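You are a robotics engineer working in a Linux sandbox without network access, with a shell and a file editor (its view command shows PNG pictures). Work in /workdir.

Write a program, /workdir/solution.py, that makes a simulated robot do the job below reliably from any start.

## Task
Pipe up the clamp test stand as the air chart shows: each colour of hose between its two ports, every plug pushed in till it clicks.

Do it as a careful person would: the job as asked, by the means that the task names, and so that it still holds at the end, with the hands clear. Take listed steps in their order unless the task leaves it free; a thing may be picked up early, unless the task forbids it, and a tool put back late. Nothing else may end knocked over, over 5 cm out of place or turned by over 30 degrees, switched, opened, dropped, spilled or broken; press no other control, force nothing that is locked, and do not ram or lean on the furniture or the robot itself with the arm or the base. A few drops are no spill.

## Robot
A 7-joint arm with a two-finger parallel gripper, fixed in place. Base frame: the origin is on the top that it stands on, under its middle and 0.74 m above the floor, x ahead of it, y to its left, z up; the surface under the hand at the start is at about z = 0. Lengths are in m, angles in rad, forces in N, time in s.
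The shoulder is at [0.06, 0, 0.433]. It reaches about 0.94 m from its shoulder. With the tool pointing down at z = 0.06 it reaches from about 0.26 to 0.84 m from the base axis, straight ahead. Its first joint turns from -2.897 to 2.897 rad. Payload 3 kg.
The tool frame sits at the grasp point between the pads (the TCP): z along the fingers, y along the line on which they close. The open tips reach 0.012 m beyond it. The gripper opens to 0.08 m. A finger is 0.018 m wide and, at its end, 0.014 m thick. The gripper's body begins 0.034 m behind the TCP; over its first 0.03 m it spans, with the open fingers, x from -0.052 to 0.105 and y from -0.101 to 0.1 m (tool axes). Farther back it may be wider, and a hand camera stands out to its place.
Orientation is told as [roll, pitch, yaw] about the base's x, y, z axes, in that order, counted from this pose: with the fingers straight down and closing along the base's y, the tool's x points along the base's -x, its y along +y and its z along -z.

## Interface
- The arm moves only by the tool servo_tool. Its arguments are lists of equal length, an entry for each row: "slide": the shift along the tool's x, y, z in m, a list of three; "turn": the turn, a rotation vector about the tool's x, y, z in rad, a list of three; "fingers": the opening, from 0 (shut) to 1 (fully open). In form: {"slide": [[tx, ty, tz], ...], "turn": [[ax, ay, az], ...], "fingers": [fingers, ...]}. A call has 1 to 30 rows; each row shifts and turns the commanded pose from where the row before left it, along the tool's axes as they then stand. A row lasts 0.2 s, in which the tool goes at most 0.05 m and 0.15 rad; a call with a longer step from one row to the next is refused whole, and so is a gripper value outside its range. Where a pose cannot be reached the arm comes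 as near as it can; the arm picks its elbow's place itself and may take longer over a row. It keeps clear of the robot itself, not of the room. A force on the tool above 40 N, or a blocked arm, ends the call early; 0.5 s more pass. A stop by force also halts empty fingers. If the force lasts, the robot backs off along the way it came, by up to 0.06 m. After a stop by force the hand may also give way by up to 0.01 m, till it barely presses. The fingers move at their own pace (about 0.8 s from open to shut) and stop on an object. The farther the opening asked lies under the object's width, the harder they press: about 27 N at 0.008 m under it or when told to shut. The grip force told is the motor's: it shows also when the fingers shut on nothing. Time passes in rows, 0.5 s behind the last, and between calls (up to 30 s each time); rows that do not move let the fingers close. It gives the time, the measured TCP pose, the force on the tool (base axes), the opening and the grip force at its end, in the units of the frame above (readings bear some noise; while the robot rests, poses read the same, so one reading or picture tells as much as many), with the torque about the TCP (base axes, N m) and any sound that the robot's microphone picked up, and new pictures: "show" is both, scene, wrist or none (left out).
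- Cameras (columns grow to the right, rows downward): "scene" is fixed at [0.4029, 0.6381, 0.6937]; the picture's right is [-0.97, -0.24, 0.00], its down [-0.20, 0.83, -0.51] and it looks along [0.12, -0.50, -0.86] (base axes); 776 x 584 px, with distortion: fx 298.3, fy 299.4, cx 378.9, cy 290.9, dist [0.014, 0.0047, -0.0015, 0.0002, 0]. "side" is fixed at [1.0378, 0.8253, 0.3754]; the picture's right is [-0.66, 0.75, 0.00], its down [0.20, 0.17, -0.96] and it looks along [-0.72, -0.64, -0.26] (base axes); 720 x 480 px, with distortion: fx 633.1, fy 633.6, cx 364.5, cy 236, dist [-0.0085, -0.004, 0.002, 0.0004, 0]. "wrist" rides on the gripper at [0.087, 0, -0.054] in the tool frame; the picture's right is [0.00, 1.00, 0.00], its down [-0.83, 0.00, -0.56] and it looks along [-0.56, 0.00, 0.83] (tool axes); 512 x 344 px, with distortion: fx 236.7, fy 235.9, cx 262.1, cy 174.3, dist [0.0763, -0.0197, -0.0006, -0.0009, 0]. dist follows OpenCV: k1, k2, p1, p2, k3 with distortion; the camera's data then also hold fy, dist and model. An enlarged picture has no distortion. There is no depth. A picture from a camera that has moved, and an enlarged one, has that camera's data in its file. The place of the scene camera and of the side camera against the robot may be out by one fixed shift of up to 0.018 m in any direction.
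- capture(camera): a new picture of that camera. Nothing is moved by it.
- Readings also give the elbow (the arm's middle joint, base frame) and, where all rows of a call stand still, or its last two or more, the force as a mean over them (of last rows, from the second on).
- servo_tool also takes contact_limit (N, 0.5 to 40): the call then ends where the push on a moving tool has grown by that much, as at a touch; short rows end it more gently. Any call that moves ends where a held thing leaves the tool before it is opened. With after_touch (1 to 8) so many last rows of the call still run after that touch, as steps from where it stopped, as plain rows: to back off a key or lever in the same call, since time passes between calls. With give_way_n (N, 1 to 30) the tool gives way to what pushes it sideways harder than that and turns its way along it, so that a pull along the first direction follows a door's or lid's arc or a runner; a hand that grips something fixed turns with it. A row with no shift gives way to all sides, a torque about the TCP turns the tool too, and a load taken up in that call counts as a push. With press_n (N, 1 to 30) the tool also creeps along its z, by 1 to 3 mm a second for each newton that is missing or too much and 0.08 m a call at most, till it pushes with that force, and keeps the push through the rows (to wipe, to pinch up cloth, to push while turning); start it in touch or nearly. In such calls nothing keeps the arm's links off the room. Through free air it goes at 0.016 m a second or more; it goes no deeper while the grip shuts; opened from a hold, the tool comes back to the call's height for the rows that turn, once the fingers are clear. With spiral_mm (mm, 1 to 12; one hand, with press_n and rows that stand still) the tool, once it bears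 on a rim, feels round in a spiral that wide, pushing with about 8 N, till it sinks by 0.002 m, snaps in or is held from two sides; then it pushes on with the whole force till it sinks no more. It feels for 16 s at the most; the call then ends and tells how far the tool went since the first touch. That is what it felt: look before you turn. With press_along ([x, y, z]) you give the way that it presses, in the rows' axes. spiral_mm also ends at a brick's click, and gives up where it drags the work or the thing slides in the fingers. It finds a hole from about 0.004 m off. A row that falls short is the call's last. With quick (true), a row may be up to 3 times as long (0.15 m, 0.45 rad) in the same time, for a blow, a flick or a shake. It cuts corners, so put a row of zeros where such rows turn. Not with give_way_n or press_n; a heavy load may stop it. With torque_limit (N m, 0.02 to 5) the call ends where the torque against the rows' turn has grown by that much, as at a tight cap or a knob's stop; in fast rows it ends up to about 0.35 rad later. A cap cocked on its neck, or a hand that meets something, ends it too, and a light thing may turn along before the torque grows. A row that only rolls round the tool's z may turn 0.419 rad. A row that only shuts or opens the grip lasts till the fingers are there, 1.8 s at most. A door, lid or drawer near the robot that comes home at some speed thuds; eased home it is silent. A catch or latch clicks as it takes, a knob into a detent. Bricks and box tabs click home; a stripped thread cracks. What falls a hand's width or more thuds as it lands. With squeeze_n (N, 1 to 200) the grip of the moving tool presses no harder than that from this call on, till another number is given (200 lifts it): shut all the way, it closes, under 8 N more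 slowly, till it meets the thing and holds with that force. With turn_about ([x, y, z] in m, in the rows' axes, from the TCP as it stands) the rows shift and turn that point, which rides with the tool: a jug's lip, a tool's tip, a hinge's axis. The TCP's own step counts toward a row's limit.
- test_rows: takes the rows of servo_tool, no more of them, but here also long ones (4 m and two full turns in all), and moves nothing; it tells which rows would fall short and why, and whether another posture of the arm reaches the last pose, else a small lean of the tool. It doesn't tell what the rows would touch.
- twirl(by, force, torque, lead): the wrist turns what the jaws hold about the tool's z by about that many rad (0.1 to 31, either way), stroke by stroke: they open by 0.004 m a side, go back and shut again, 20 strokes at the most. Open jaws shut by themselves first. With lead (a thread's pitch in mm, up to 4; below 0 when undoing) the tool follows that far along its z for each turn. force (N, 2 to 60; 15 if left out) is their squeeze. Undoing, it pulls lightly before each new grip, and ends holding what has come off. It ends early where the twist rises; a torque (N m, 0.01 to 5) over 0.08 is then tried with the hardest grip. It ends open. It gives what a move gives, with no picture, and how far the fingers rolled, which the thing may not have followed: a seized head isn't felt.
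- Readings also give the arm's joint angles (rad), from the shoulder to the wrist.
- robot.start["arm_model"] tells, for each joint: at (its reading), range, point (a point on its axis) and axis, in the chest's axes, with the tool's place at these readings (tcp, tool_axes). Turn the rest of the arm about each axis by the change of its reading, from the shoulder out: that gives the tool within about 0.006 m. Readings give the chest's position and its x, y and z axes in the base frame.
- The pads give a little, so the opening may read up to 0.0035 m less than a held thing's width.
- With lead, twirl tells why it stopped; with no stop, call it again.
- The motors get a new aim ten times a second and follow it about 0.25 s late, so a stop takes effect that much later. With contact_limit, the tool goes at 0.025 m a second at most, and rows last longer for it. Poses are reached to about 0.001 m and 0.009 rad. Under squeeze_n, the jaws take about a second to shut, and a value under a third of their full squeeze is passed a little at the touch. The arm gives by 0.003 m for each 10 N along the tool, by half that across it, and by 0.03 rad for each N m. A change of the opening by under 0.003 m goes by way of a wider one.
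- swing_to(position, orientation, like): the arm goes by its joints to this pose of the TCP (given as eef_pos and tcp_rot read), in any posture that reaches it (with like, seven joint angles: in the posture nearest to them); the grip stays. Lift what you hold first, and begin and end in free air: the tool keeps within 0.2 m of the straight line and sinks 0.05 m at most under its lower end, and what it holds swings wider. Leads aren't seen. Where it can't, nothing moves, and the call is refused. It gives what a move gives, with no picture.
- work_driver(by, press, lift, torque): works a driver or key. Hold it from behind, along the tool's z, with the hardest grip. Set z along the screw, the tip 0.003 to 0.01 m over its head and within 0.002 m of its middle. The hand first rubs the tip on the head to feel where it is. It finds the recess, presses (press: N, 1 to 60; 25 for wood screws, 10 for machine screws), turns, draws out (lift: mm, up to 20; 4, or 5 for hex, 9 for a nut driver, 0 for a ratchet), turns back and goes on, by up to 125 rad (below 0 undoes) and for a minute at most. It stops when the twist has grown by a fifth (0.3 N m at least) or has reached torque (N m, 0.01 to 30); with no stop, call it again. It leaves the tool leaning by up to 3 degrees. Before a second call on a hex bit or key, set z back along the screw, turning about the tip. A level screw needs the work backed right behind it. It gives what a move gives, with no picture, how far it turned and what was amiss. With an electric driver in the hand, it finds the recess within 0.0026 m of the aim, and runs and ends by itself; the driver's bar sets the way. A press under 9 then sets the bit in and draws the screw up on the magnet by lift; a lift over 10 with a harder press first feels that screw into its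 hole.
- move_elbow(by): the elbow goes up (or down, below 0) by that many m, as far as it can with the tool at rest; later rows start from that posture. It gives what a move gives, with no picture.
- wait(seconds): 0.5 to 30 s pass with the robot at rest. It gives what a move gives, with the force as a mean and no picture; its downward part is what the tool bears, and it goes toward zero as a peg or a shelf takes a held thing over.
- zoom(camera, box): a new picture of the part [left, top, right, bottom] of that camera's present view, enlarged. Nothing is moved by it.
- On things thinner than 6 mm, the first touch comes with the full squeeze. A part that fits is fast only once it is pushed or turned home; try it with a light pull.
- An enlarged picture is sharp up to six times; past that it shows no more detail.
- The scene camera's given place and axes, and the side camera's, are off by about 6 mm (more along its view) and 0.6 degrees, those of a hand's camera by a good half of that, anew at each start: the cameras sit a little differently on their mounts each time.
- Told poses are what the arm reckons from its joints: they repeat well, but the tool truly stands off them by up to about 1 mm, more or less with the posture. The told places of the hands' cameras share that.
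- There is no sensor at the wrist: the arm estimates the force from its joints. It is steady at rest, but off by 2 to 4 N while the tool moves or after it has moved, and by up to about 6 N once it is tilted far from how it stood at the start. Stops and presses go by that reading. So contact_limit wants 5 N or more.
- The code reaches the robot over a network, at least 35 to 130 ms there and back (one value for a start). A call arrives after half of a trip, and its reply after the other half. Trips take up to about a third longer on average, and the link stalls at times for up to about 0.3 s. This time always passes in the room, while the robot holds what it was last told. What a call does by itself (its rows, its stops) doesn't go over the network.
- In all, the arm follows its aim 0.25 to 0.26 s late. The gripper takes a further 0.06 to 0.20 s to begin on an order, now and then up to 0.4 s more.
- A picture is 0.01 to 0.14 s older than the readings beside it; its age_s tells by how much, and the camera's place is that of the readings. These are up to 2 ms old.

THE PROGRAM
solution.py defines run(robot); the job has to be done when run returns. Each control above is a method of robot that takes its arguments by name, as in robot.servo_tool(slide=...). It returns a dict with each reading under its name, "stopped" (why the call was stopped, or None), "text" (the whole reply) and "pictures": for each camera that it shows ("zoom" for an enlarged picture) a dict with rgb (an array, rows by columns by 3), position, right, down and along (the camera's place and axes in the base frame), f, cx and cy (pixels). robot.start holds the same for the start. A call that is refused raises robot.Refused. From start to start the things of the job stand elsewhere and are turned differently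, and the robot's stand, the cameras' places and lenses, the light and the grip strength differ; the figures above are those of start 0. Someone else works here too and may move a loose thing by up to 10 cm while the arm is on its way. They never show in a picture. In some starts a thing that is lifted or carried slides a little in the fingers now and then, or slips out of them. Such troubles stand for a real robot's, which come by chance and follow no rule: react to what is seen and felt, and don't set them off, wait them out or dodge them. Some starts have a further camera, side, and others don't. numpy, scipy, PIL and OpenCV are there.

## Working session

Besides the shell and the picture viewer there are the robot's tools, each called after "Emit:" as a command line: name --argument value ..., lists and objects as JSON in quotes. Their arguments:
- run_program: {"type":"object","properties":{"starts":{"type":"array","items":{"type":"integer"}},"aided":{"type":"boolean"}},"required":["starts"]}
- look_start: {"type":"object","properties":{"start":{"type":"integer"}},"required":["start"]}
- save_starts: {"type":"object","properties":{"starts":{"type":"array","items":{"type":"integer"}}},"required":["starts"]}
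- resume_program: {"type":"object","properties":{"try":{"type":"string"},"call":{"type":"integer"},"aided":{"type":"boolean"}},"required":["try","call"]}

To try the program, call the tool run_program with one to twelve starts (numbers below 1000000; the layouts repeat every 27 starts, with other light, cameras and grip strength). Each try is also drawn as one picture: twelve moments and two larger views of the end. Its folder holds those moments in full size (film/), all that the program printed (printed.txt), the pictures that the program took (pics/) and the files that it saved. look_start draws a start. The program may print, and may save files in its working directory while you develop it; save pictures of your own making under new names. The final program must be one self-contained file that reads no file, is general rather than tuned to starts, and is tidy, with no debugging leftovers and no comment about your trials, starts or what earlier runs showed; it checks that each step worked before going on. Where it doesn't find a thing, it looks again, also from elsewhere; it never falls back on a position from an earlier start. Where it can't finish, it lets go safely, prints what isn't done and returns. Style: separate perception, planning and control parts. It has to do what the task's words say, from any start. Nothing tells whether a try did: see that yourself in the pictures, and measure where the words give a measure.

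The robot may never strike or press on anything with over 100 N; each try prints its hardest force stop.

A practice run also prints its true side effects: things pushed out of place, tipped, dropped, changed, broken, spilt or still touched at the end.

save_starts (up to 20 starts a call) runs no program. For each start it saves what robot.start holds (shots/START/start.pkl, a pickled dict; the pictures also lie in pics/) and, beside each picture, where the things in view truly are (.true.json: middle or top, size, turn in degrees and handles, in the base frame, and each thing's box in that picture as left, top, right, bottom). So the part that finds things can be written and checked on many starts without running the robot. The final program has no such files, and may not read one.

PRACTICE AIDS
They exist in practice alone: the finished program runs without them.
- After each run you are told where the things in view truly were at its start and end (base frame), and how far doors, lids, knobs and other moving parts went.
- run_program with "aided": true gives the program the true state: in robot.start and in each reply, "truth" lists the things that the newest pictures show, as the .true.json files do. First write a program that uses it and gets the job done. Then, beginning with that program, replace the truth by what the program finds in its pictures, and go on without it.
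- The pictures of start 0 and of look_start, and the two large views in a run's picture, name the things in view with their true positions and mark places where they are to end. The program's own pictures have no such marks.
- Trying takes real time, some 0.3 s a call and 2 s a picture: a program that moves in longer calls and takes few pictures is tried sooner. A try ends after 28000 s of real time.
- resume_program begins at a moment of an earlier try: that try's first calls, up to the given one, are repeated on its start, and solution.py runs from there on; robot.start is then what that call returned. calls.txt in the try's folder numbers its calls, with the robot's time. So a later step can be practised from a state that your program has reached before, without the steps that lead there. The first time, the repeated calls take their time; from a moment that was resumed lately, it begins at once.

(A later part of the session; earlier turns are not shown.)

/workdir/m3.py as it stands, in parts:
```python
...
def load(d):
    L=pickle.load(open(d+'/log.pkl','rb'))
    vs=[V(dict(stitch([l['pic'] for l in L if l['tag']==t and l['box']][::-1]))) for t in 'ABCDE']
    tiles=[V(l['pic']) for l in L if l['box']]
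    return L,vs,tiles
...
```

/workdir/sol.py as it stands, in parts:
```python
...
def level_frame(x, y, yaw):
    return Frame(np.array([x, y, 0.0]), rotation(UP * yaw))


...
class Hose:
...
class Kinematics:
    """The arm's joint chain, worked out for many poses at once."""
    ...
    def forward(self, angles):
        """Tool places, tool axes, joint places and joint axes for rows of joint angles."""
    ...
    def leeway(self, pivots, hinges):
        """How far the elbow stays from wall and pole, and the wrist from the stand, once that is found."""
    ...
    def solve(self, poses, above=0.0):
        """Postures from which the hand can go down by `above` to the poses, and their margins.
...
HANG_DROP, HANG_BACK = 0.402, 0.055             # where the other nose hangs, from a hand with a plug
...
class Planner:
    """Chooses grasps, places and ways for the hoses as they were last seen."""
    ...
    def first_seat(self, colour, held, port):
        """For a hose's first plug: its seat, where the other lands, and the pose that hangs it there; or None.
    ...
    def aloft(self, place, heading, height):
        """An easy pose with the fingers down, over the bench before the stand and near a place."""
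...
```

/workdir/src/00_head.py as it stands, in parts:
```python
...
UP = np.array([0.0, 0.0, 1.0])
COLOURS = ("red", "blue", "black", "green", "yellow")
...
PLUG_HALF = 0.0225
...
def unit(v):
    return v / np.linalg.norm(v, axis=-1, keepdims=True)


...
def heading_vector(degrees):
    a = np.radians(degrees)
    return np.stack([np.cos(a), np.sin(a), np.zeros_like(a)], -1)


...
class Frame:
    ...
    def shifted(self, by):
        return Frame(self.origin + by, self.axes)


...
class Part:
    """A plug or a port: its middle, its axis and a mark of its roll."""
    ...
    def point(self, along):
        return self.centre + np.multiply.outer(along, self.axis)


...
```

```bash
cd /workdir && cat src/10_pictures.py src/12_fit.py src/14_scene.py
```

```text
# =============================================================================
# Perception
# =============================================================================

class Picture:
    """An enlarged, hence undistorted, picture with its camera."""

    def __init__(self, data, mount=np.zeros(6)):
        self.rgb = np.asarray(data["rgb"], np.float32)
        self.f = float(data["f"])
        self.middle = np.array([data["cx"], data["cy"]], float)
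        axes = np.column_stack([data["right"], data["down"], data["along"]])
        self.told = Frame(np.array(data["position"], float), Rotation.from_matrix(axes).as_matrix())
        self.remount(mount)

    def remount(self, mount):
        """Correct the told camera pose by a shift and a turn in its own axes."""
        self.camera = Frame(self.told.to_base(mount[:3]), self.told.axes @ rotation(mount[3:]))
        self.eye = self.camera.origin

    def project(self, points):
        local = self.camera.to_local(points)
        return self.middle + self.f * local[..., :2] / np.maximum(local[..., 2:], 1e-6)

    def rays(self, pixels):
        flat = (np.asarray(pixels) - self.middle) / self.f
        return flat @ self.camera.axes[:, :2].T + self.camera.axes[:, 2]

    def scale(self, point):
        """Pixels to the metre at a point."""
        return self.f / self.camera.to_local(point)[2]

    def shows(self, points):
        pixels = self.project(points)
        return np.all((pixels > 1) & (pixels < np.array(self.rgb.shape[1::-1]) - 2), -1)

    def colours_at(self, points):
        return lookup(self.rgb, self.project(points))


def lookup(image, pixels):
    """Bilinear samples of an image at a two-dimensional array of pixels."""
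    return cv2.remap(image, np.asarray(pixels, np.float32), None, cv2.INTER_LINEAR,
                     borderMode=cv2.BORDER_REPLICATE)


def plane_grid(xs, ys, z):
    x, y = np.meshgrid(xs, ys)
    return np.stack([x, y, np.full_like(x, z)], -1)


def disc(radius):
    return cv2.getStructuringElement(cv2.MORPH_ELLIPSE, (2 * radius + 1, 2 * radius + 1))


# ---- the stand --------------------------------------------------------------

def centre_of_hole(picture, guess):
    """Fit a circle to the rim of a dark hole; None if it is no port's hole."""
    spokes = heading_vector(np.arange(0.0, 360.0, 10.0))
    radii = np.arange(0.0015, 0.0058, 0.0001)
    design = np.column_stack([spokes[:, :2], np.ones(len(spokes))])
    centre = guess.copy()
    for _ in range(2):
        grey = picture.colours_at(centre + spokes[:, None] * radii[:, None]).mean(-1)
        rise = np.maximum(np.diff(grey, axis=1), 1e-3) ** 3
        rim = rise @ (radii[1:] - 0.00005) / rise.sum(1)
        circle = np.linalg.lstsq(design, rim, rcond=None)[0]
        centre[:2] += circle[:2]
    is_round = np.std(rim - design @ circle) < 0.00025
    return centre if is_round and 0.0033 < circle[2] < 0.0046 else None


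def find_holes(picture):
    """Dark discs in bright rings, placed at the ports' mean height."""
    step, height = 0.0007, 0.064
    rows, columns = picture.rgb.shape[:2]
    rays = picture.rays([(0, 0), (columns, 0), (0, rows), (columns, rows)])
    corners = picture.eye + rays * (height - picture.eye[2]) / np.minimum(rays[:, 2:], -0.5)
    low, high = corners.min(0), corners.max(0)
    grid = plane_grid(np.arange(low[0], high[0], step), np.arange(low[1], high[1], step), height)
    grey = cv2.GaussianBlur(np.log(picture.colours_at(grid).mean(-1) + 10), (0, 0), 0.8)

    def ring(radius, count):
        shifts = np.rint(heading_vector(np.arange(count) * 360.0 / count) * radius / step)
        return np.array([np.roll(grey, (int(dy), int(dx)), (0, 1)) for dx, dy, _ in shifts])

    contrast = ring(0.0055, 16).min(0) - np.maximum(grey, ring(0.0021, 8).max(0))
    contrast *= ndimage.binary_erosion(picture.shows(grid), iterations=10)
    peaks = (contrast == ndimage.maximum_filter(contrast, 11)) & (contrast > 0.15)
    centres = [centre_of_hole(picture, guess) for guess in grid[peaks]]
    return [centre for centre in centres if centre is not None]


def level_frame(x, y, yaw):
    return Frame(np.array([x, y, 0.0]), rotation(UP * yaw))


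def locate_stand(pictures):
    """The stand's frame and the hand camera's mounting error, from the ports' holes.

    Returns None unless enough of the pattern of ports is seen.
    """
    seen = [(picture, hole) for picture in pictures for hole in find_holes(picture)]
    if len(seen) < 7:
        return None
    holes = np.array([hole for _, hole in seen])

    def gaps(place):
        return np.linalg.norm((holes[:, None] - level_frame(*place).to_base(PORT_TOPS))[..., :2], axis=2)

    guesses = [(*(hole - rotation(UP * yaw) @ port)[:2], yaw)
               for hole in holes for port in PORT_TOPS[1:4] for yaw in np.linspace(-0.5, 0.5, 21)]
    place = min(guesses, key=lambda guess: np.minimum(gaps(guess).min(0), 0.02).sum())
    matches = [(picture, picture.project(hole), gap.argmin())
               for (picture, hole), gap in zip(seen, gaps(place)) if gap.min() < 0.02]
    if len({port for _, _, port in matches}) < 7:
        return None

    def misfit(x):
        for picture in pictures:
            picture.remount(x[3:])
        ports = level_frame(*x[:3]).to_base(PORT_TOPS)
        errors = [picture.project(ports[port]) - pixel for picture, pixel, port in matches]
        return np.concatenate(errors + [x[3:6] * 100, x[6:] * 50])

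    start = np.concatenate([place, np.zeros(6)])
    rough = least_squares(misfit, start, loss="soft_l1", x_scale=0.01).x
    best = least_squares(misfit, rough, loss="cauchy", f_scale=0.7, x_scale=0.01).x
    if np.median(np.abs(misfit(best))) > 1.0:
        return None
    return level_frame(*best[:3]), best[3:]


# ---- exact poses of plugs and ports, from their edges -----------------------

def facing(part, eye):
    """Unit vectors across a part's axis, toward the eye and sideways, and the eye's distance."""
    toward = eye - part.centre
    toward = toward - (toward @ part.axis) * part.axis
    distance = np.linalg.norm(toward)
    return toward / distance, np.cross(part.axis, toward / distance), distance


def pieces(line):
    return np.stack([line[:-1], line[1:]], 1)


def flanks(part, eye, start, end, count):
    """Both sides of a turned surface between two (along, radius) stations."""
    toward, side, distance = facing(part, eye)
    along, radius = np.linspace(start, end, count + 1).T
    middle = part.point(along) + np.outer(radius ** 2 / distance, toward)
    half = np.outer(radius * np.sqrt(np.maximum(1 - (radius / distance) ** 2, 0.01)), side)
    return [pieces(middle + half), pieces(middle - half)]


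def arc(part, eye, along, radius, angles):
    toward, side, _ = facing(part, eye)
    spokes = heading_vector(np.asarray(angles, float))[:, :2] @ np.array([toward, side])
    return pieces(part.point(along) + radius * spokes)


def plug_edges(plug, eye):
    """The edges that a plug shows to the eye, as short straight pieces."""
    edges = (flanks(plug, eye, (0.0125, 0.00347), (0.0200, 0.00347), 3)
             + flanks(plug, eye, (0.0201, 0.0035), (0.0225, 0.00247), 1)
             + flanks(plug, eye, (-0.0194, 0.00668), (-0.0105, 0.00668), 3)
             + flanks(plug, eye, (-0.0220, 0.0047), (-0.0197, 0.0067), 1))
    from_nose = (eye - plug.point(PLUG_HALF)) @ plug.axis > 0
    edges.append(arc(plug, eye, PLUG_HALF, 0.0024, np.array([-55, 0, 55]) + 180 * from_nose))
    edges.append(arc(plug, eye, -0.01962, 0.0067, np.linspace(-60, 60, 5)))
    across = np.array([plug.flat, np.cross(plug.axis, plug.flat)])
    normals = heading_vector(np.arange(6) * 60.0)[:, :2] @ across
    corners = heading_vector(np.arange(7) * 60.0 - 30)[:, :2] @ across * HEX_RADIUS
    shown = normals @ unit(eye - plug.centre) > 0.2
    for k in range(6):
        if shown[k] or shown[k - 1]:
            edges.append(pieces(plug.point(np.linspace(*HEX_SPAN, 4)) + corners[k]))
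        if shown[k]:
            edges += [pieces(plug.point(end) + np.linspace(corners[k], corners[k + 1], 3))
                      for end in HEX_SPAN]
    return np.concatenate(edges)


def port_edges(port, eye):
    """The edges of a port's ring, seen from the side and a little above."""
    return np.concatenate(
        flanks(port, eye, (-0.0100, PORT_RADIUS), (-0.0020, PORT_RADIUS), 6)
        + [arc(port, eye, 0.0, 0.0040, np.linspace(0, 360, 9)),
           arc(port, eye, 0.0, 0.0061, np.linspace(0, 360, 11)),
           arc(port, eye, -0.0018, PORT_RADIUS, np.linspace(-60, 60, 6))])


class EdgeFitter:
    """Lays the edges of a known shape on those of a close picture."""

    ALONG = np.linspace(0.1, 0.9, 7)[:, None]

    def __init__(self, picture, edges_of):
        self.picture, self.edges_of = picture, edges_of
        self.tone = np.log(picture.rgb + 25)

    def _pixels(self, edges):
        """Sample points on each piece, and the piece's normal, in the picture."""
        ends = self.picture.project(edges)
        run = ends[:, 1] - ends[:, 0]
        return ends[:, None, 0] + self.ALONG * run[:, None], unit(run[:, ::-1] * (1, -1) + 1e-9)

    def search(self, guesses, reach, keep=3):
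        """Shift each guess across the view by up to `reach`; the best ones first."""
        picture = self.picture
        scale = picture.scale(guesses[0].centre)
        cell = 0.00025
        shrink = 1 / (cell * scale)
        small = cv2.resize(self.tone, None, fx=shrink, fy=shrink, interpolation=cv2.INTER_AREA)
        small = cv2.GaussianBlur(small, (0, 0), 0.8)
        gy, gx = np.gradient(small, axis=(0, 1))
        xx, xy, yy = (gx * gx).mean(-1), (gx * gy).mean(-1), (gy * gy).mean(-1)
        span = int(reach / cell)
        margin = 2 * span + 1
        double_angle = np.stack([xx - yy, 2 * xy]) / (xx + yy + 0.02 ** 2)
        double_angle = np.pad(double_angle, ((0, 0), (margin, margin), (margin, margin)))
        limit = np.array(double_angle.shape[:0:-1]) - margin
        found = []
        for guess in guesses:
            points, normals = self._pixels(self.edges_of(guess, picture.eye))
            cells = np.rint((points[:, ::3] + 0.5) * shrink - 0.5).astype(int) + margin - span
            score = np.zeros((margin, margin), np.float32)
            for piece, (nx, ny) in zip(np.clip(cells, 0, limit), normals):
                window = sum(double_angle[:, y:y + margin, x:x + margin] for x, y in piece)
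                score += (nx * nx - ny * ny) * window[0] + 2 * nx * ny * window[1]
            dy, dx = np.unravel_index(score.argmax(), score.shape)
            shift = picture.camera.axes[:, :2] @ (dx - span, dy - span) * cell
            found.append((score.max() / np.sqrt(len(normals)), replace(guess, centre=guess.centre + shift)))
        found.sort(key=lambda item: -item[0])
        return [part for _, part in found[:keep]]

    def _measure(self, edges, reach, scale):
        """For each piece: offset (m) to the strongest edge nearby, its strength, the normal."""
        points, normals = self._pixels(edges)
        step = 0.00005
        count = int(reach / step) + 6
        offsets = np.arange(-count, count + 1) * step
        probes = points[:, :, None] + normals[:, None, None] * offsets[:, None] * scale
        profiles = lookup(self.tone, probes.reshape(-1, len(offsets), 2))
        profiles = profiles.reshape(len(edges), -1, len(offsets), 3).mean(1)
        slope = ndimage.gaussian_filter1d(profiles, 1.6, axis=1, order=1)
        slope = np.sqrt((slope ** 2).mean(-1))
        is_peak = (slope >= np.roll(slope, 1, 1)) & (slope >= np.roll(slope, -1, 1))
        favour = np.sqrt(slope) * is_peak * np.exp(-0.7 * (offsets / reach) ** 2)
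        best = favour[:, 6:-6].argmax(1) + 6
        left, top, right = (slope[np.arange(len(edges)), best + k] for k in (-1, 0, 1))
        fine = np.clip(0.5 * (left - right) / np.minimum(left - 2 * top + right, -1e-9), -1, 1)
        strength = top ** 2 / (top ** 2 + 0.006 ** 2) * self.picture.shows(edges).all(1)
        return offsets[best] + fine * step, strength, normals

    def refine(self, part, firmness):
        """Returns the fitted part and the share of its edges that were found.

        `firmness` weighs how little it may shift along and turn about the camera's three axes.
        """
        picture = self.picture
        axes = np.kron(np.eye(2), picture.camera.axes)
        spring = axes @ np.diag(np.square(firmness)) @ axes.T
        total = np.zeros(6)
        for reach in (0.0009, 0.0007, 0.0005, 0.0004, 0.0003, 0.0003):
            scale = picture.scale(part.centre)
            edges = self.edges_of(part, picture.eye)
            offsets, strength, normals = self._measure(edges, reach, scale)
            middles = edges.mean(1)
            arms = middles - part.centre
            motions = [np.broadcast_to(e, arms.shape) for e in np.eye(3)]
            motions += [np.cross(e, arms) for e in np.eye(3)]
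            here = picture.project(middles)
            jacobian = np.column_stack([
                ((picture.project(middles + 1e-5 * motion) - here) * normals).sum(1)
                for motion in motions]) / (1e-5 * scale)
            step = np.zeros(6)
            for tolerance in (reach, reach / 2, reach / 4, reach / 4):
                weight = strength / (1 + ((offsets - jacobian @ step) / tolerance) ** 2) / 0.0001 ** 2
                normal = jacobian.T @ (jacobian * weight[:, None]) + spring
                step = np.linalg.solve(normal, jacobian.T @ (weight * offsets) - spring @ total)
            total += step
            part = part.moved(step)
        agreement = strength / (1 + ((offsets - jacobian @ step) / 0.00012) ** 4)
        return part, agreement.mean()

    def fit(self, guesses, reach, firmness):
        fits = [self.refine(part, firmness) for part in self.search(guesses, reach)]
        return max(fits, key=lambda item: item[1])


def collar_colour(picture, plug, cast):
    across = np.outer(np.linspace(-0.005, 0.005, 9), facing(plug, picture.eye)[1])
    spots = plug.point(COLLAR_AT + np.linspace(-0.003, 0.003, 5))[:, None] + across
    tint = tint_of(np.median(picture.colours_at(spots), axis=(0, 1))) - cast
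    return min(COLOURS, key=lambda colour: np.linalg.norm(tint - TINTS.get(colour, 0)))


def variants(plug, yaws=(0,), pitches=(0,), rolls=(0,)):
    """The plug turned about its middle by every combination of these angles."""
    side = np.cross(plug.axis, plug.flat)
    turned = []
    for yaw, pitch, roll in itertools.product(yaws, pitches, rolls):
        turn = (rotation(plug.flat * np.radians(yaw)) @ rotation(side * np.radians(pitch))
                @ rotation(plug.axis * np.radians(roll)))
        turned.append(Part(plug.centre, turn @ plug.axis, turn @ plug.flat))
    return turned


# ---- colours ----------------------------------------------------------------

TINTS = {"red": (0.86, -0.06), "blue": (-0.38, 0.51), "green": (-0.62, -0.48), "yellow": (0.16, -0.93)}
PLATE_TINT = np.array([-0.04, 0.06])


def tint_of(rgb):
    """Red and blue against green, as logarithms: a colour without its brightness."""
    tone = np.log(rgb + 8)
    return tone[..., ::2] - tone[..., 1:2]


def colour_cast(pictures, stand):
    """The tint that light and camera give to grey, judged from the stand's plate."""
    spots = stand.to_base(plane_grid(np.r_[-0.30:-0.14:20j, 0.13:0.17:6j], np.r_[0.0:0.04:8j], PLATE[5]))
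    tints = [tint_of(picture.colours_at(spots))[picture.shows(spots)] for picture in pictures]
    return np.median(np.concatenate(tints), axis=0) - PLATE_TINT


def colour_masks(rgb, cast):
    """Where a picture shows each colour of hose, and where bare metal."""
    rgb = cv2.GaussianBlur(rgb, (0, 0), 0.7)
    tint = tint_of(rgb) - cast
    strength = np.linalg.norm(tint, axis=2)
    masks = {}
    for colour, typical in TINTS.items():
        along = tint @ unit(np.array(typical))
        masks[colour] = (along > 0.48 * np.linalg.norm(typical)) & (along > 0.93 * strength)
    light = np.log(rgb.max(2) + 8)
    shade = cv2.morphologyEx(light, cv2.MORPH_BLACKHAT, np.ones((27, 27), np.uint8))
    grey = (strength < 0.2) & (tint @ (-0.4, 0.9) > -0.06)
    masks["black"] = (strength < 0.2) & (shade > np.where(grey, 0.4, 0.6)) & (light < np.percentile(light, 75) - 0.55)
    masks["black"] &= ~ndimage.binary_dilation(np.any([masks[colour] for colour in TINTS], 0), iterations=2)
    masks["metal"] = grey & ~masks["black"]
    return masks


def inset(mask):
    """How many pixels each point of a mask lies from its rim."""
    return cv2.distanceTransform(mask.astype(np.uint8), cv2.DIST_L2, cv2.DIST_MASK_PRECISE)


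class View(Picture):
    """Tiles taken from one place, joined and sorted by colour."""

    def __init__(self, tiles, cast):
        self.f, self.camera, self.eye = tiles[0].f, tiles[0].camera, tiles[0].eye
        spans = np.array([(np.array([(0, 0), tile.rgb.shape[1::-1]]) - tile.middle) / tile.f for tile in tiles])
        self.middle = -self.f * spans.min((0, 1))
        size = tuple(np.int32(self.middle + self.f * spans.max((0, 1))))
        self.rgb = np.zeros(size[::-1] + (3,), np.float32)
        self.masks = {name: np.zeros(size[::-1], np.float32) for name in COLOURS + ("metal",)}
        for tile in tiles:
            ratio = self.f / tile.f
            placing = np.column_stack([ratio * np.eye(2), self.middle - ratio * tile.middle])
            layers = [(np.float32(mask), self.masks[name]) for name, mask in colour_masks(tile.rgb, cast).items()]
            for layer, whole in layers + [(tile.rgb, self.rgb)]:
                cv2.warpAffine(layer, placing, size, whole, borderMode=cv2.BORDER_TRANSPARENT)
        self.masks = {name: np.uint8(mask > 0.5) for name, mask in self.masks.items()}
        self.insets = {colour: inset(cv2.morphologyEx(self.masks[colour], cv2.MORPH_CLOSE, disc(2)))
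                       for colour in COLOURS}

    def sample(self, image, points):
        """Values of an image of this view at any array of points."""
        x, y = np.moveaxis(np.rint(np.clip(self.project(points), 0, np.array(image.shape[::-1]) - 1)), -1, 0)
        return image[y.astype(int), x.astype(int)]

    def blobs(self, colour, least):
        """Middles and radii, in pixels, of the thick patches of a colour."""
        depth = cv2.GaussianBlur(self.insets[colour], (0, 0), 1.5)
        y, x = np.nonzero((depth == cv2.dilate(depth, disc(7))) & (self.insets[colour] > least))
        return np.column_stack([x, y]).astype(float), self.insets[colour][y, x]

    def at_heights(self, pixels, heights):
        """For each pixel, the points of its ray at these heights."""
        rays = self.rays(pixels)[..., None, :]
        return self.eye + rays * ((heights - self.eye[2]) / rays[..., 2])[..., None]


# ---- the chart --------------------------------------------------------------

def chart_dots(view):
    """The round dots in a view, largest first: (colour, pixel)."""
    circle = heading_vector(np.arange(0.0, 360.0, 10.0))[None, :, :2]
    dots = [(radius, colour, pixel) for colour in COLOURS for pixel, radius in zip(*view.blobs(colour, 4.5))
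            if lookup(view.masks[colour], pixel + 1.7 * radius * circle).mean() < 0.17]
    return [dot[1:] for dot in sorted(dots, key=lambda dot: -dot[0])[:24]]


def read_chart(view):
    """The two ports of each colour, or None.

    The chart holds a plan of the stand with a dot of the hose's colour on each port.
    """
    dots = chart_dots(view)
    if len(dots) < len(PORTS):
        return None
    pixels = np.array([pixel for _, pixel in dots])
    plan = PORT_TOPS[:, :2] * (-1, 1)
    seen, model = pixels @ (1, 1j), plan @ (1, 1j)
    best = (np.inf, None)
    for first, last in itertools.permutations(seen, 2):
        scale = (last - first) / (model[4] - model[0])
        if scale.real > abs(scale.imag):
            gaps = np.abs(first + scale * (model - model[0])[:, None] - seen) / abs(scale)
            match = linear_sum_assignment(gaps)
            best = min(best, (gaps[match].sum(), match[1]), key=lambda item: item[0])
    if best[1] is None:
        return None
    mapping, _ = cv2.findHomography(plan, pixels[best[1]])
    if mapping is None or np.abs(cv2.perspectiveTransform(plan[None], mapping) - pixels[best[1]]).max() > 6:
        return None
    piping = {colour: [port for port, k in zip(PORTS, best[1]) if dots[k][0] == colour] for colour in COLOURS}
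    return piping if all(len(ports) == 2 for ports in piping.values()) else None


# ---- hoses and plugs --------------------------------------------------------

@dataclass
class Hose:
    points: np.ndarray      # on its middle line, in no order
    plugs: list             # the loose ones
    ports: set              # where its other plugs stand
    under: set              # colours of the hoses that lie across it


def middle_line(view, colour):
    depth = view.insets[colour]
    return (depth > 0.9) & (depth >= cv2.dilate(depth, np.ones((3, 3))) - 0.45)


def strands_of(points):
    """The points that hang together in pieces of some length."""
    if len(points) == 0:
        return points
    tree = cKDTree(points)
    count, labels = connected_components(tree.sparse_distance_matrix(tree, 0.009), directed=False)
    lengths = np.array([np.linalg.norm(np.ptp(points[labels == k], axis=0)) for k in range(count)])
    return points[((lengths > 0.025) & (np.bincount(labels) >= 8))[labels]]


def collar_of(views, colour, view, pixel):
    """The point on a pixel's ray where the views agree on a collar, or None."""
    ray = view.at_heights(pixel, np.arange(PLUG_REST, 0.13, 0.002))
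    radii = np.array([other.sample(other.insets[colour], ray) * other.camera.to_local(ray)[:, 2] / other.f
                      for other in views])
    agreed = np.sum((radii > 0.004) & (radii < 0.0105), 0) >= np.where(ray[:, 2] < 0.012, 2, 3)
    score = agreed * (np.minimum(radii, 0.0065).sum(0) + 0.0006 * (ray[:, 2] < 0.008))
    return ray[score.argmax()] if agreed.any() else None


def plug_at(views, colour, collar):
    """How well metal ahead of a collar and hose behind it bear out a plug, and that plug."""
    heading, tilt = (grid.ravel() for grid in np.meshgrid(np.r_[0:360:3.0], np.radians(np.r_[-80:41:10])))
    axes = heading_vector(heading) * np.cos(tilt)[:, None] + np.outer(np.sin(tilt), UP)
    sides = heading_vector(heading + 90)

    def share(name, stations):
        along, across = np.transpose(stations)[..., None, None] / 1000
        return np.array([view.sample(view.masks[name], collar + along * axes + across * sides).mean(0)
                         for view in views])

    metal = share("metal", [(a, b) for a in (10, 14, 18, 22) for b in (-5.5, -3, 0, 3, 5.5)]
                  + [(a, b) for a in (27, 30, 33, 35) for b in (-2, 0, 2)])
    hose = share(colour, [(a, 0) for a in range(-18, -7, 2)])
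    beside = share(colour, [(a, b) for a in (-14, -18) for b in (-6, 6)])
    score = np.sort(np.sqrt(metal * hose) - 0.5 * beside, axis=0)[-2:].mean(0) + 0.1 * metal.mean(0)
    score -= 0.1 + 0.3 * np.minimum(np.abs(tilt), 0.5) + (collar[2] + 0.0375 * axes[:, 2] < 0)
    best = score.argmax()
    axis = axes[best]
    return score[best], Part(collar - COLLAR_AT * axis, axis, np.cross(axis, sides[best]))


def lying_across(views, colour, trace):
    """Colours that fill the gaps in this hose, as seen from above."""
    votes = dict.fromkeys(COLOURS, 0.0)
    for view in views:
        count, labels = cv2.connectedComponents(view.masks[colour])
        sizes = np.bincount(view.sample(labels, trace), minlength=count)
        parts = [np.argwhere(labels == k) for k in range(1, count) if sizes[k] >= 3]
        for first, second in itertools.combinations(parts, 2):
            gaps, nearest = cKDTree(first).query(second, distance_upper_bound=45)
            k = gaps.argmin()
            if np.isfinite(gaps[k]):
                bridge = tuple(np.rint(np.linspace(first[nearest[k]], second[k], 12)).astype(int).T)
                for other in COLOURS:
                    votes[other] += view.masks[other][bridge].mean()
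    return {other for other in COLOURS if other != colour and votes[other] > 0.9}


class HoseFinder:
    """Finds the hoses in three views from above."""

    def __init__(self, stand, piping):
        self.stand, self.piping = stand, piping
        self.dark_marks = None

    def open_ports(self, views):
        """The ports whose bare hole shows in two of the views."""
        return {port for port, top in zip(PORTS, self.stand.to_base(PORT_TOPS))
                if sum(centre_of_hole(view, top) is not None for view in views) >= 2}

    def find(self, views, latched):
        if self.dark_marks is None:
            self.dark_marks = [(view, cv2.dilate(view.masks["black"], disc(4))) for view in views]
        hoses = {}
        for colour in COLOURS:
            trace, ports = self._trace(views, colour), latched & set(self.piping[colour])
            plugs = self._plugs(views, colour)[:2 - len(ports)]
            hoses[colour] = Hose(trace, plugs, ports, lying_across(views, colour, trace))
        return hoses

    def _credible(self, points, colour):
        """Whether points are over the bench and no part of the stand, the chart or the robot."""
        local = self.stand.to_local(points)
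        x, y, z = np.moveaxis(local, -1, 0)
        marked = np.all([view.sample(marks, points) for view, marks in self.dark_marks], 0)
        return ((np.abs(x) < 0.56) & (y < BENCH_FRONT + 0.01) & (y > CHART_FRONT - 0.03 - 0.3 * z)
                & (box_distance(local, FITTINGS) > 0.001) & (post_distance(local, PORT_TOPS) > 0.001)
                & (box_distance(points, ROBOT_MOUNT) > 0.004)
                & ~(marked & (colour == "black") & (y < PLATE[3] + 0.008 + 0.2 * z)))

    def _trace(self, views, colour):
        """Points where the middle lines of one colour meet from all views."""
        lines = [middle_line(view, colour) for view in views]
        offsets = [np.minimum(inset(~line), 99) for line in lines]
        heights = np.arange(HOSE_RADIUS, 0.22, 0.002)
        found = []
        for view, line in zip(views, lines):
            pixels = np.argwhere(line)[:, ::-1]
            pixels = pixels[np.unique(pixels // 4, axis=0, return_index=True)[1]]
            rays = view.at_heights(pixels, heights)
            miss = np.sqrt(sum(other.sample(offset, rays) ** 2 for other, offset in zip(views, offsets)))
            best = np.arange(len(rays)), (miss + 8 * heights + 0.7 * (heights > 0.005)).argmin(1)
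            found.append(rays[best][miss[best] < 2.1])
        points = np.concatenate(found)
        points = points[np.unique(points // 0.003, axis=0, return_index=True)[1]]
        return strands_of(points[self._credible(points, colour)])

    def _in_the_open(self, collar):
        local = self.stand.to_local(collar)
        return (local[1] > PLATE[2] and box_distance(local, FITTINGS) > 0.012
                and post_distance(local, PORT_TOPS + UP * (SHOULDER + PLUG_HALF)) > 0.006)

    def _plugs(self, views, colour):
        """The plugs of one colour that lie in the open, the surest first."""
        found = []
        for view in views:
            for pixel in view.blobs(colour, 0.004 * view.f / view.eye[2])[0]:
                collar = collar_of(views, colour, view, pixel)
                if collar is not None and self._credible(collar, colour) and self._in_the_open(collar):
                    found.append(plug_at(views, colour, collar))
        plugs = []
        for score, plug in sorted(found, key=lambda item: -item[0]):
            gaps = [np.linalg.norm(other.point(COLLAR_AT) - plug.point(COLLAR_AT)) for other in plugs]
            if score > 0.55 and min(gaps, default=1) > 0.016:
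                plugs.append(plug)
        return plugs
```

```bash
cd /workdir && cat k5.py tails/debug.py ev.py sh.py ld.py ed.py build.sh; ls runs | tail -30; python k5.py
```

```text
from ld import *
K=Kinematics(pickle.load(open('shots/0/start.pkl','rb')))
held=Part(np.array([-.0007,0,.012]),unit(np.array([1.,0,1])),unit(np.array([1.,0,-1])))
PIP=dict(red=['valve SUPPLY','regulator AIR'],blue=['valve GRIP','clamp CLOSE'],black=['valve FREE','clamp OPEN'],green=['valve LIFT','pin unit UP'],yellow=['valve DROP','pin unit DOWN'])
for o in ((.43,.078),(.43,.178),(.48,.128)):
    S=level_frame(*o,0);K.stand=S;print(o)
    H={c:Hose(np.array([[2.,2,0]]),[],set(),set()) for c in COLOURS}
    for c in ('black','blue','yellow','red','green'):
        P=Planner(K,S,H);t=time.time();p,plug,over=P.first_seat(c,held,PIP[c][1]);t=time.time()-t
        q,m=K.solve([p],.024);mo=K.solve([over,over.shifted(-.08*plug.axis-.05*UP)],.05)[1]
        H[c].ports={PIP[c][1]};P=Planner(K,S,H);g=cheapest(P.plug_grasps(c,plug))
        s=g and P.second_seat(c,held,PIP[c][0],g.pose);H[c].ports=set(PIP[c])
        print('  ',c,'seat',p.heading,m,'B',S.to_local(plug.centre)[:2],'D%.0f HL%.0f'%(heading_of(plug.axis),over.heading),mo,'pick',g and ('%.0f %.1f'%(g.pose.heading,g.cost)),'2nd',s and s.heading,'t%.1f'%t)


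# ---- debug tail
import pickle, time, traceback, os
np.set_printoptions(precision=4, suppress=True, linewidth=250)
_F = open('log.txt', 'w'); _N = [0]; _J = []; _CALLS=[0]
def _log(*a):
    print('%6.1f c%d' % (_J[0].arm.reading['time_s'] if _J else 0, _CALLS[0]), *a, file=_F); _F.flush()
def _pd(p): return dict(rgb=cv2.imencode('.png', p.rgb.astype(np.uint8))[1], f=p.f, cx=p.middle[0], cy=p.middle[1], position=p.told.origin, right=p.told.axes[:, 0], down=p.told.axes[:, 1], along=p.told.axes[:, 2])
def _fmt(x):
    if isinstance(x, Pose): return 'Pose(%s h%.0f l%.1f)' % (x.tip, x.heading, x.lean)
    if isinstance(x, Part): return 'Part(%s %s)' % (x.centre, x.axis.round(3))
    if isinstance(x, Grasp): return 'Grasp(%.1f %s %s %s tail %.2f)' % (x.cost, x.colour, _fmt(x.pose), 'plug' if x.plug else 'PINCH', x.tail)
    if isinstance(x, tuple): return ' '.join(_fmt(y) for y in x)
    if isinstance(x, (float, np.floating)): return '%.3f' % x
    if isinstance(x, (dict, list, Picture, Frame)) or callable(x): return '.'
    return str(x)
def _wrap(cls, name, before=False):
    f = getattr(cls, name)
    def g(self, *a, **k):
        if before: _log('>', name)
        try: r = f(self, *a, **k)
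        except Setback as e:
            _log('!!', name, e); raise
        if not before: _log('<', name, _fmt(a), '->', _fmt(r))
        return r
    setattr(cls, name, g)
for _n in ['take_plug', 'take_hose', 'lay_out', 'set_down', 'let_go', 'draw_out', 'plug_in']: _wrap(Job, _n, True)
for _n in ['sight', 'enter', 'find_landing']: _wrap(Job, _n)
for _n in ['next_grasp', 'first_seat', 'second_seat']: _wrap(Planner, _n)
_move0 = Arm._move
def _move(self, control, goal, **k):
    def c(**k):
        try: r = control(**k)
        except self.robot.Refused as e:
            _log('REFUSED', str(e)[:150], goal.origin, k.get('like') and np.round(k['like'],2)); raise
        _CALLS[0]+=1; self.reading = r; p = self.kinematics.pose_of(self.measured(), self.angles)
        off=np.linalg.norm(p.tip-goal.origin)
        _log('   ', 'swing' if 'like' in k else 'servo', r['eef_pos'], 'h%.0f l%.0f' % (p.heading, p.lean), 'F', r['ft_force'], 'w', r['grip_width'], ('ELBOW %s'%r['elbow'] if self.kinematics.stand is not None and self.kinematics.stand.to_local(r['elbow'])[1]<-.24 else ''), 'OFF %.3f'%off if off>.012 else '', 'STOP ' + str(r['stopped'])[:110] if r['stopped'] else '', *[l[:110] for l in r['text'].splitlines() if 'heard' in l or 'short' in l or 'reach' in l])
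        return r
    return _move0(self, c, goal, **k)
Arm._move = _move
def _truth(tag):
    arm=_J[0].arm
    if 'truth' in arm.robot.start:
        _CALLS[0]+=1; c=_J[0].tried[-1].colour
        for t in arm.robot.capture(camera='scene')['truth']:
            if t['name']==c+' air plug': _log('truth', tag, t['centre'], 'tool', (1000*arm.measured().to_local(t['centre'])).round(1), t.get('yaw'), t.get('tilt'))
_lay0=Job.lay_out
def _lay(self, *a):
    r=_lay0(self, *a); _truth('hang'); return r
Job.lay_out=_lay
_zoom0=Arm._zoom
def _zoom(self,box):
    _CALLS[0]+=1; return _zoom0(self,box)
Arm._zoom=_zoom
_fit0 = EdgeFitter.fit
def _fit(self, guesses, *a):
    part, q = _fit0(self, guesses, *a); p = self.picture; _N[0] += 1; arm = _J[0].arm
    im = p.rgb.astype(np.uint8)[:, :, ::-1].copy()
    for u, v in p.project(self.edges_of(part, p.eye)):
        m = (u + v) / 2; cv2.line(im, tuple(np.int32((u + m) * 8)), tuple(np.int32((v + m) * 8)), (255, 0, 255), 1, cv2.LINE_AA, 4)
    cv2.putText(im, '%d t%.0f q%.2f' % (_N[0], arm.reading['time_s'], q), (5, 20), 0, .6, (0, 255, 255), 2)
    cv2.imwrite('f%03d.jpg' % _N[0], im)
    h = part.within(arm.aim)
    _log('fit', _N[0], self.edges_of.__name__, 'q%.2f' % q, _fmt(part), 'moved', (part.centre - guesses[0].centre) * 1000, 'tool', (h.centre * 1000).round(1), 'ang %.1f %.1f' % (np.degrees(np.arctan2(h.axis[0], h.axis[2])), np.degrees(h.axis[1])))
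    pickle.dump(dict(pic=_pd(p), mount=arm.mount, kind=self.edges_of.__name__, part=vars(part), guess=vars(guesses[len(guesses)//2]), q=q, aim=vars(arm.aim), holding=arm.holding), open('f%03d.pkl' % _N[0], 'wb'))
    return part, q
EdgeFitter.fit = _fit
_T = []; _wide0 = Arm.wide_pictures
def _wide(self, *a):
    _T.append(_wide0(self, *a)); del _T[:-3]; return _T[-1]
Arm.wide_pictures = _wide
_find0 = HoseFinder.find; _S = [0]
def _find(self, views, latched):
    H = _find0(self, views, latched); v = views[-1]; _S[0] += 1
    BGR = dict(red=(0, 0, 255), blue=(255, 80, 0), black=(255, 0, 255), green=(0, 255, 0), yellow=(0, 255, 255))
    im = v.rgb[:, :, ::-1].astype(np.uint8).copy()
    cv2.putText(im, '%d t%.0f' % (_S[0], _J[0].arm.reading['time_s']), (160, 60), 0, 1.2, (0, 0, 255), 3)
    cv2.imwrite('r%02d.jpg' % _S[0], im)
    for c, h in H.items():
        for p, u in zip(h.points[::2], v.project(h.points[::2])): cv2.circle(im, tuple(np.int32(u)), 1, BGR[c], 1)
        for p in h.plugs:
            a, b = v.project(p.point(np.array([-.015, .0225]))); cv2.arrowedLine(im, tuple(np.int32(a)), tuple(np.int32(b)), (255, 255, 255), 2)
        if len(h.ports)<2: _log('survey', _S[0], c, len(h.points), h.ports or '', h.under or '', *['%s h%.0f t%.0f' % (p.centre.round(3), heading_of(p.axis), np.degrees(np.arcsin(p.axis[2]))) for p in h.plugs])
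    cv2.imwrite('s%02d.jpg' % _S[0], im)
    pickle.dump(dict(tiles=[[_pd(p) for p in t] for t in _T], mount=_J[0].arm.mount, stand=vars(self.stand), cast=_J[0].cast, latched=set(_J[0].latched)), open('s%02d.pkl' % _S[0], 'wb'))
    return H
HoseFinder.find = _find
_init0 = Job.__init__
def _init(self, robot):
    _init0(self, robot); _J.append(self)
Job.__init__ = _init
MOST_STEPS = 24
import sys,re,glob
# one line per step
for f in sorted(sum((glob.glob('runs/%s/log.txt'%p) for p in sys.argv[1:]),[])):
    out=[];n=0
    for l in open(f):
        m=re.search(r'survey (\d+)',l)
        if m:n=int(m[1])
        m=re.search(r'next_grasp.*Grasp\((\S+) (\w+) .*(plug|PINCH)',l)
        if m: out.append('%d:%s%s'%(n,m[2][:3],'~' if m[3]=='PINCH' else ''))
        elif '< enter' in l: out[-1]+='+' if 'True' in l else '-'
        elif 'heard' in l and out: out[-1]+='*' if 'snap' in l else '[thud]' if 'thud' in l else '[?]'
        elif '!!' in l and out and not out[-1].endswith(')'): out[-1]+='(%s)'%l.split('!! ')[1].strip()[:42]
        if out and ('passed its limit' in l): out[-1]+='[F40@%s]'%l.split()[1]
        if out and ('blocked' in l): out[-1]+='[BLK@%s]'%l.split()[1]
        if out and ('REFUSED' in l): out[-1]+='[REF@%s]'%l.split()[1]
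    print(f.split('/')[1],' '.join(out))
import sys,glob,cv2
from sheet import sheet
# usage: sh.py cols w pattern...
def rd(f):
    im=cv2.imread(f)
    if f.split('/')[-1][0] in 'sr': im=im[:,int(im.shape[1]*.1):int(im.shape[1]*.92)]
    return im
ims=[rd(f) for p in sys.argv[3:] for f in sorted(glob.glob('runs/'+p))]
cv2.imwrite('v/a.png',sheet(ims,int(sys.argv[1]),int(sys.argv[2])))
from sol import *
import pickle,glob,sys,time
np.set_printoptions(precision=2,suppress=True,linewidth=220)
def pic(d,mount):
    d=dict(d);d['rgb']=cv2.imdecode(d['rgb'],1);return Picture(d,mount)
def fit(f):
    d=pickle.load(open(f,'rb'));d['p']=pic(d['pic'],d['mount']);d['part']=Part(**d['part']);d['guess']=Part(**d['guess']);d['aim']=Frame(**d['aim']);return d
def survey(f):
    d=pickle.load(open(f,'rb'));d['stand']=Frame(**d['stand']);d['views']=[View([pic(t,d['mount']) for t in T],d['cast']) for T in d['tiles']];return d
def sub(f,a,b):
    f='src/'+f if '/' not in f else f
    s=open(f).read(); assert s.count(a)==1,(f,a,s.count(a)); open(f,'w').write(s.replace(a,b))
def between(f,a,b,new):
    f='src/'+f if '/' not in f else f
    s=open(f).read(); i=s.index(a); j=s.index(b,i) if b else len(s); open(f,'w').write(s[:i]+new+s[j:])
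#!/bin/bash
cd /workdir; cat src/[0-8]*.py > sol.py; cp sol.py solution.py
for f in "$@"; do cat $f >> solution.py; done
006_start19
006_start2
006_start26
006_start7
007_start11
007_start26
007_start28
007_start31
007_start36
008_start0
008_start26
009_start0
009_start1
009_start26
009_start3
009_start4
009_start5
010_start0
011_start27
011_start30
011_start53
011_start55
011_start6
011_start8
012_start30
013_start30
014_start30
015_start30
016_start30
017_start0
(0.43, 0.078)
   black seat 148.0 [0.13] B [0.2 0.2] D96 HL397 [0.44 0.36] pick 96 0.0 2nd 136.0 t1.7
   blue seat 388.0 [0.37] B [0.05 0.18] D109 HL190 [0.61 0.49] pick 109 0.0 2nd 396.0 t2.1
   yellow seat 392.0 [0.11] B [-0.12  0.18] D65 HL128 [-0.21 -0.25] pick 77 0.8 2nd 100.0 t1.2
   red seat 144.0 [0.38] B [0.23 0.21] D86 HL389 [0.53 0.45] pick 86 0.0 2nd 396.0 t1.8
   green seat 416.0 [0.3] B [-0.12  0.21] D84 HL129 [-0.21 -0.25] pick 84 0.0 2nd 88.0 t2.5
(0.43, 0.178)
   black seat 152.0 [0.15] B [0.18 0.2 ] D101 HL406 [0.43 0.34] pick 101 0.0 2nd 136.0 t2.0
   blue seat 388.0 [0.37] B [0.05 0.18] D109 HL190 [0.82 0.66] pick 109 0.0 2nd 396.0 t2.2
   yellow seat 392.0 [0.23] B [-0.22  0.21] D86 HL149 [-0.59 -0.4 ] pick 98 0.8 2nd 88.0 t0.9
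   red seat 144.0 [0.4] B [0.2  0.21] D93 HL403 [0.45 0.37] pick 93 0.0 2nd 396.0 t1.9
   green seat 416.0 [0.43] B [-0.22  0.2 ] D106 HL155 [-0.56 -0.45] pick 106 0.0 2nd 92.0 t2.2
(0.48, 0.128)
   black seat 152.0 [0.19] B [0.18 0.2 ] D101 HL400 [0.44 0.36] pick 101 0.0 2nd 136.0 t1.8
   blue seat 388.0 [0.35] B [0.05 0.18] D109 HL190 [0.84 0.7 ] pick 109 0.0 2nd 396.0 t1.3
   yellow seat 392.0 [0.28] B [-0.22  0.21] D86 HL141 [-0.34 -0.31] pick 86 0.8 2nd 100.0 t1.0
   red seat 144.0 [0.41] B [0.2  0.21] D93 HL400 [0.44 0.36] pick 93 0.0 2nd 396.0 t1.1
   green seat 416.0 [0.49] B [-0.2   0.21] D100 HL144 [-0.23 -0.36] pick 100 0.0 2nd 88.0 t1.8
```

```bash
cd /workdir && cat > k7.py <<'E'
from ld import *
K=Kinematics(pickle.load(open('shots/0/start.pkl','rb')))
print(K.low,K.high)
held=Part(np.array([-.0007,0,.012]),unit(np.array([1.,0,1])),unit(np.array([1.,0,-1])))
PIP=dict(red=['valve SUPPLY','regulator AIR'],blue=['valve GRIP','clamp CLOSE'],black=['valve FREE','clamp OPEN'],green=['valve LIFT','pin unit UP'],yellow=['valve DROP','pin unit DOWN'])
for o in ((.43,.078),(.43,.178),(.48,.128)):
    S=level_frame(*o,0);K.stand=S;print(o)
    H={c:Hose(np.array([[2.,2,0]]),[],set(),set()) for c in COLOURS}
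    for c in ('yellow','green'):
        P=Planner(K,S,H);p,plug,over=P.first_seat(c,held,PIP[c][1])
        for h in (over.heading,180,220,270,330,400):
            ov=P.aloft(plug.point(PLUG_HALF),h,HANG_DROP); ov=ov.shifted(HANG_BACK*heading_vector(ov.heading))
            q,m=K.solve([ov],.05);f=K.forward(q)
            print(c,ov.tip,ov.heading,q,m,K.leeway(*f[2:]).T,'elbow',f[2][0,3])
E
python k7.py
```

```text
[-2.86 -1.73 -2.86  0.1  -2.86 -0.58 -3.65] [2.86 1.73 2.86 3.04 2.86 3.12 2.08]
(0.43, 0.078)
yellow [0.28 0.33 0.4 ] 128.02879801837264 [[ 0.13 -0.68  0.74  2.48  0.46  1.23  1.49]] [-0.21] [[ 0.22 -0.03  0.54]] elbow [-0.1   0.04  0.72]
yellow [0.26 0.28 0.4 ] 180.0 [[ 0.29 -0.79  0.57  2.61  0.42  1.26  0.58]] [0.06] [[0.18 0.01 0.53]] elbow [-0.12 -0.01  0.71]
yellow [0.27 0.25 0.4 ] 220.0 [[ 0.2  -0.86  0.56  2.65  0.43  1.3  -0.24]] [-0.04] [[ 0.19 -0.    0.53]] elbow [-0.14  0.    0.69]
yellow [0.31 0.23 0.4 ] 270.0 [[ 0.19 -0.76  0.47  2.63  0.34  1.23 -1.14]] [-0.03] [[ 0.19 -0.    0.53]] elbow [-0.11  0.01  0.71]
yellow [0.36 0.26 0.4 ] 330.0 [[ 0.36 -0.51  0.31  2.5   0.16  1.14 -2.06]] [0.4] [[0.18 0.05 0.53]] elbow [-0.03 -0.01  0.75]
yellow [0.36 0.32 0.4 ] 400.0 [[ 0.82 -0.36  0.    2.39  0.    1.1  -3.02]] [0.56] [[0.16 0.11 0.54]] elbow [ 0.04 -0.02  0.76]
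green [0.27 0.33 0.4 ] 129.32685966815274 [[ 0.14 -0.69  0.74  2.49  0.47  1.24  1.48]] [-0.21] [[ 0.22 -0.03  0.55]] elbow [-0.1   0.03  0.72]
green [0.25 0.29 0.4 ] 180.0 [[ 0.3  -0.79  0.59  2.61  0.43  1.26  0.6 ]] [0.07] [[0.17 0.01 0.53]] elbow [-0.12 -0.01  0.7 ]
green [0.27 0.25 0.4 ] 220.0 [[ 0.21 -0.88  0.57  2.66  0.45  1.31 -0.22]] [-0.03] [[ 0.19 -0.    0.53]] elbow [-0.14  0.    0.69]
green [0.31 0.23 0.4 ] 270.0 [[ 0.19 -0.77  0.49  2.63  0.35  1.24 -1.13]] [-0.03] [[ 0.19 -0.    0.53]] elbow [-0.11  0.01  0.71]
green [0.35 0.26 0.4 ] 330.0 [[ 0.37 -0.52  0.32  2.51  0.17  1.14 -2.04]] [0.38] [[0.17 0.05 0.53]] elbow [-0.03 -0.01  0.75]
green [0.35 0.32 0.4 ] 400.0 [[ 0.83 -0.36  0.01  2.4   0.    1.11 -3.  ]] [0.55] [[0.16 0.11 0.54]] elbow [ 0.04 -0.02  0.76]
(0.43, 0.178)
yellow [0.16 0.42 0.4 ] 149.31664589555373 [[-0.01 -0.97  1.06  2.35  0.81  1.46  1.2 ]] [-0.59] [[ 0.16 -0.07  0.54]] elbow [-0.18  0.07  0.65]
yellow [0.15 0.39 0.4 ] 180.0 [[ 0.01 -1.09  1.01  2.42  0.85  1.54  0.61]] [-0.53] [[ 0.15 -0.07  0.54]] elbow [-0.2   0.07  0.62]
yellow [0.16 0.35 0.4 ] 220.0 [[ 0.01 -1.17  0.95  2.5   0.85  1.58 -0.18]] [-0.51] [[ 0.15 -0.06  0.53]] elbow [-0.21  0.06  0.6 ]
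yellow [0.21 0.33 0.4 ] 270.0 [[-0.03 -1.1   0.92  2.52  0.79  1.52 -1.12]] [-0.6] [[ 0.16 -0.07  0.53]] elbow [-0.2   0.07  0.62]
yellow [0.25 0.36 0.4 ] 330.0 [[-0.03 -0.79  0.93  2.42  0.63  1.32 -2.07]] [-0.58] [[ 0.15 -0.07  0.53]] elbow [-0.13  0.07  0.69]
yellow [0.25 0.42 0.4 ] 400.0 [[ 0.77 -0.29  0.35  2.31  0.11  1.11 -2.78]] [0.64] [[0.09 0.09 0.54]] elbow [0.03 0.01 0.76]
green [0.15 0.41 0.4 ] 159.12822805603048 [[ 0.01 -1.03  1.04  2.37  0.84  1.5   1.02]] [-0.55] [[ 0.15 -0.07  0.54]] elbow [-0.19  0.07  0.63]
green [0.14 0.39 0.4 ] 180.0 [[ 0.02 -1.12  1.01  2.42  0.86  1.56  0.61]] [-0.51] [[ 0.15 -0.06  0.54]] elbow [-0.21  0.06  0.61]
green [0.16 0.35 0.4 ] 220.0 [[ 0.02 -1.19  0.95  2.5   0.86  1.6  -0.17]] [-0.49] [[ 0.14 -0.06  0.53]] elbow [-0.22  0.06  0.59]
green [0.2  0.33 0.4 ] 270.0 [[-0.02 -1.12  0.92  2.52  0.8   1.53 -1.12]] [-0.58] [[ 0.15 -0.07  0.53]] elbow [-0.2   0.07  0.62]
green [0.25 0.36 0.4 ] 330.0 [[-0.04 -0.83  0.94  2.43  0.66  1.34 -2.08]] [-0.59] [[ 0.16 -0.07  0.53]] elbow [-0.14  0.07  0.68]
green [0.24 0.42 0.4 ] 400.0 [[ 0.76 -0.3   0.38  2.32  0.12  1.11 -2.77]] [0.64] [[0.09 0.08 0.54]] elbow [0.02 0.01 0.76]
(0.48, 0.128)
yellow [0.21 0.37 0.4 ] 140.82100651832366 [[ 0.12 -0.78  0.9   2.44  0.61  1.31  1.35]] [-0.34] [[ 0.17 -0.04  0.55]] elbow [-0.13  0.04  0.69]
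yellow [0.2  0.34 0.4 ] 180.0 [[ 0.14 -0.93  0.84  2.53  0.65  1.38  0.59]] [-0.24] [[ 0.16 -0.03  0.54]] elbow [-0.17  0.03  0.67]
yellow [0.21 0.3  0.4 ] 220.0 [[ 0.1  -1.02  0.8   2.59  0.66  1.43 -0.21]] [-0.28] [[ 0.17 -0.04  0.53]] elbow [-0.18  0.04  0.65]
yellow [0.26 0.28 0.4 ] 270.0 [[ 0.06 -0.93  0.74  2.6   0.58  1.36 -1.14]] [-0.34] [[ 0.17 -0.04  0.53]] elbow [-0.16  0.04  0.67]
yellow [0.3  0.31 0.4 ] 330.0 [[ 0.22 -0.6   0.61  2.49  0.36  1.19 -2.02]] [0.02] [[0.15 0.   0.53]] elbow [-0.07  0.02  0.73]
yellow [0.3  0.37 0.4 ] 400.0 [[ 0.77 -0.34  0.22  2.37  0.08  1.11 -2.9 ]] [0.58] [[0.12 0.09 0.54]] elbow [ 0.03 -0.01  0.76]
green [0.23 0.37 0.4 ] 147.678074772002 [[ 0.2  -0.69  0.81  2.45  0.51  1.25  1.27]] [-0.19] [[ 0.16 -0.02  0.54]] elbow [-0.11  0.03  0.71]
green [0.22 0.34 0.4 ] 180.0 [[ 0.16 -0.84  0.81  2.52  0.59  1.32  0.61]] [-0.22] [[ 0.16 -0.03  0.54]] elbow [-0.14  0.03  0.69]
green [0.23 0.3  0.4 ] 220.0 [[ 0.09 -0.95  0.78  2.58  0.62  1.38 -0.21]] [-0.3] [[ 0.17 -0.04  0.53]] elbow [-0.17  0.04  0.67]
green [0.28 0.28 0.4 ] 270.0 [[ 0.07 -0.84  0.72  2.57  0.53  1.31 -1.13]] [-0.33] [[ 0.17 -0.04  0.53]] elbow [-0.14  0.04  0.69]
green [0.32 0.31 0.4 ] 330.0 [[ 0.26 -0.52  0.54  2.46  0.29  1.15 -1.99]] [0.18] [[0.15 0.02 0.53]] elbow [-0.04  0.02  0.74]
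green [0.32 0.37 0.4 ] 400.0 [[ 0.79 -0.3   0.16  2.34  0.05  1.1  -2.92]] [0.62] [[0.13 0.1  0.54]] elbow [ 0.04 -0.    0.76]
```

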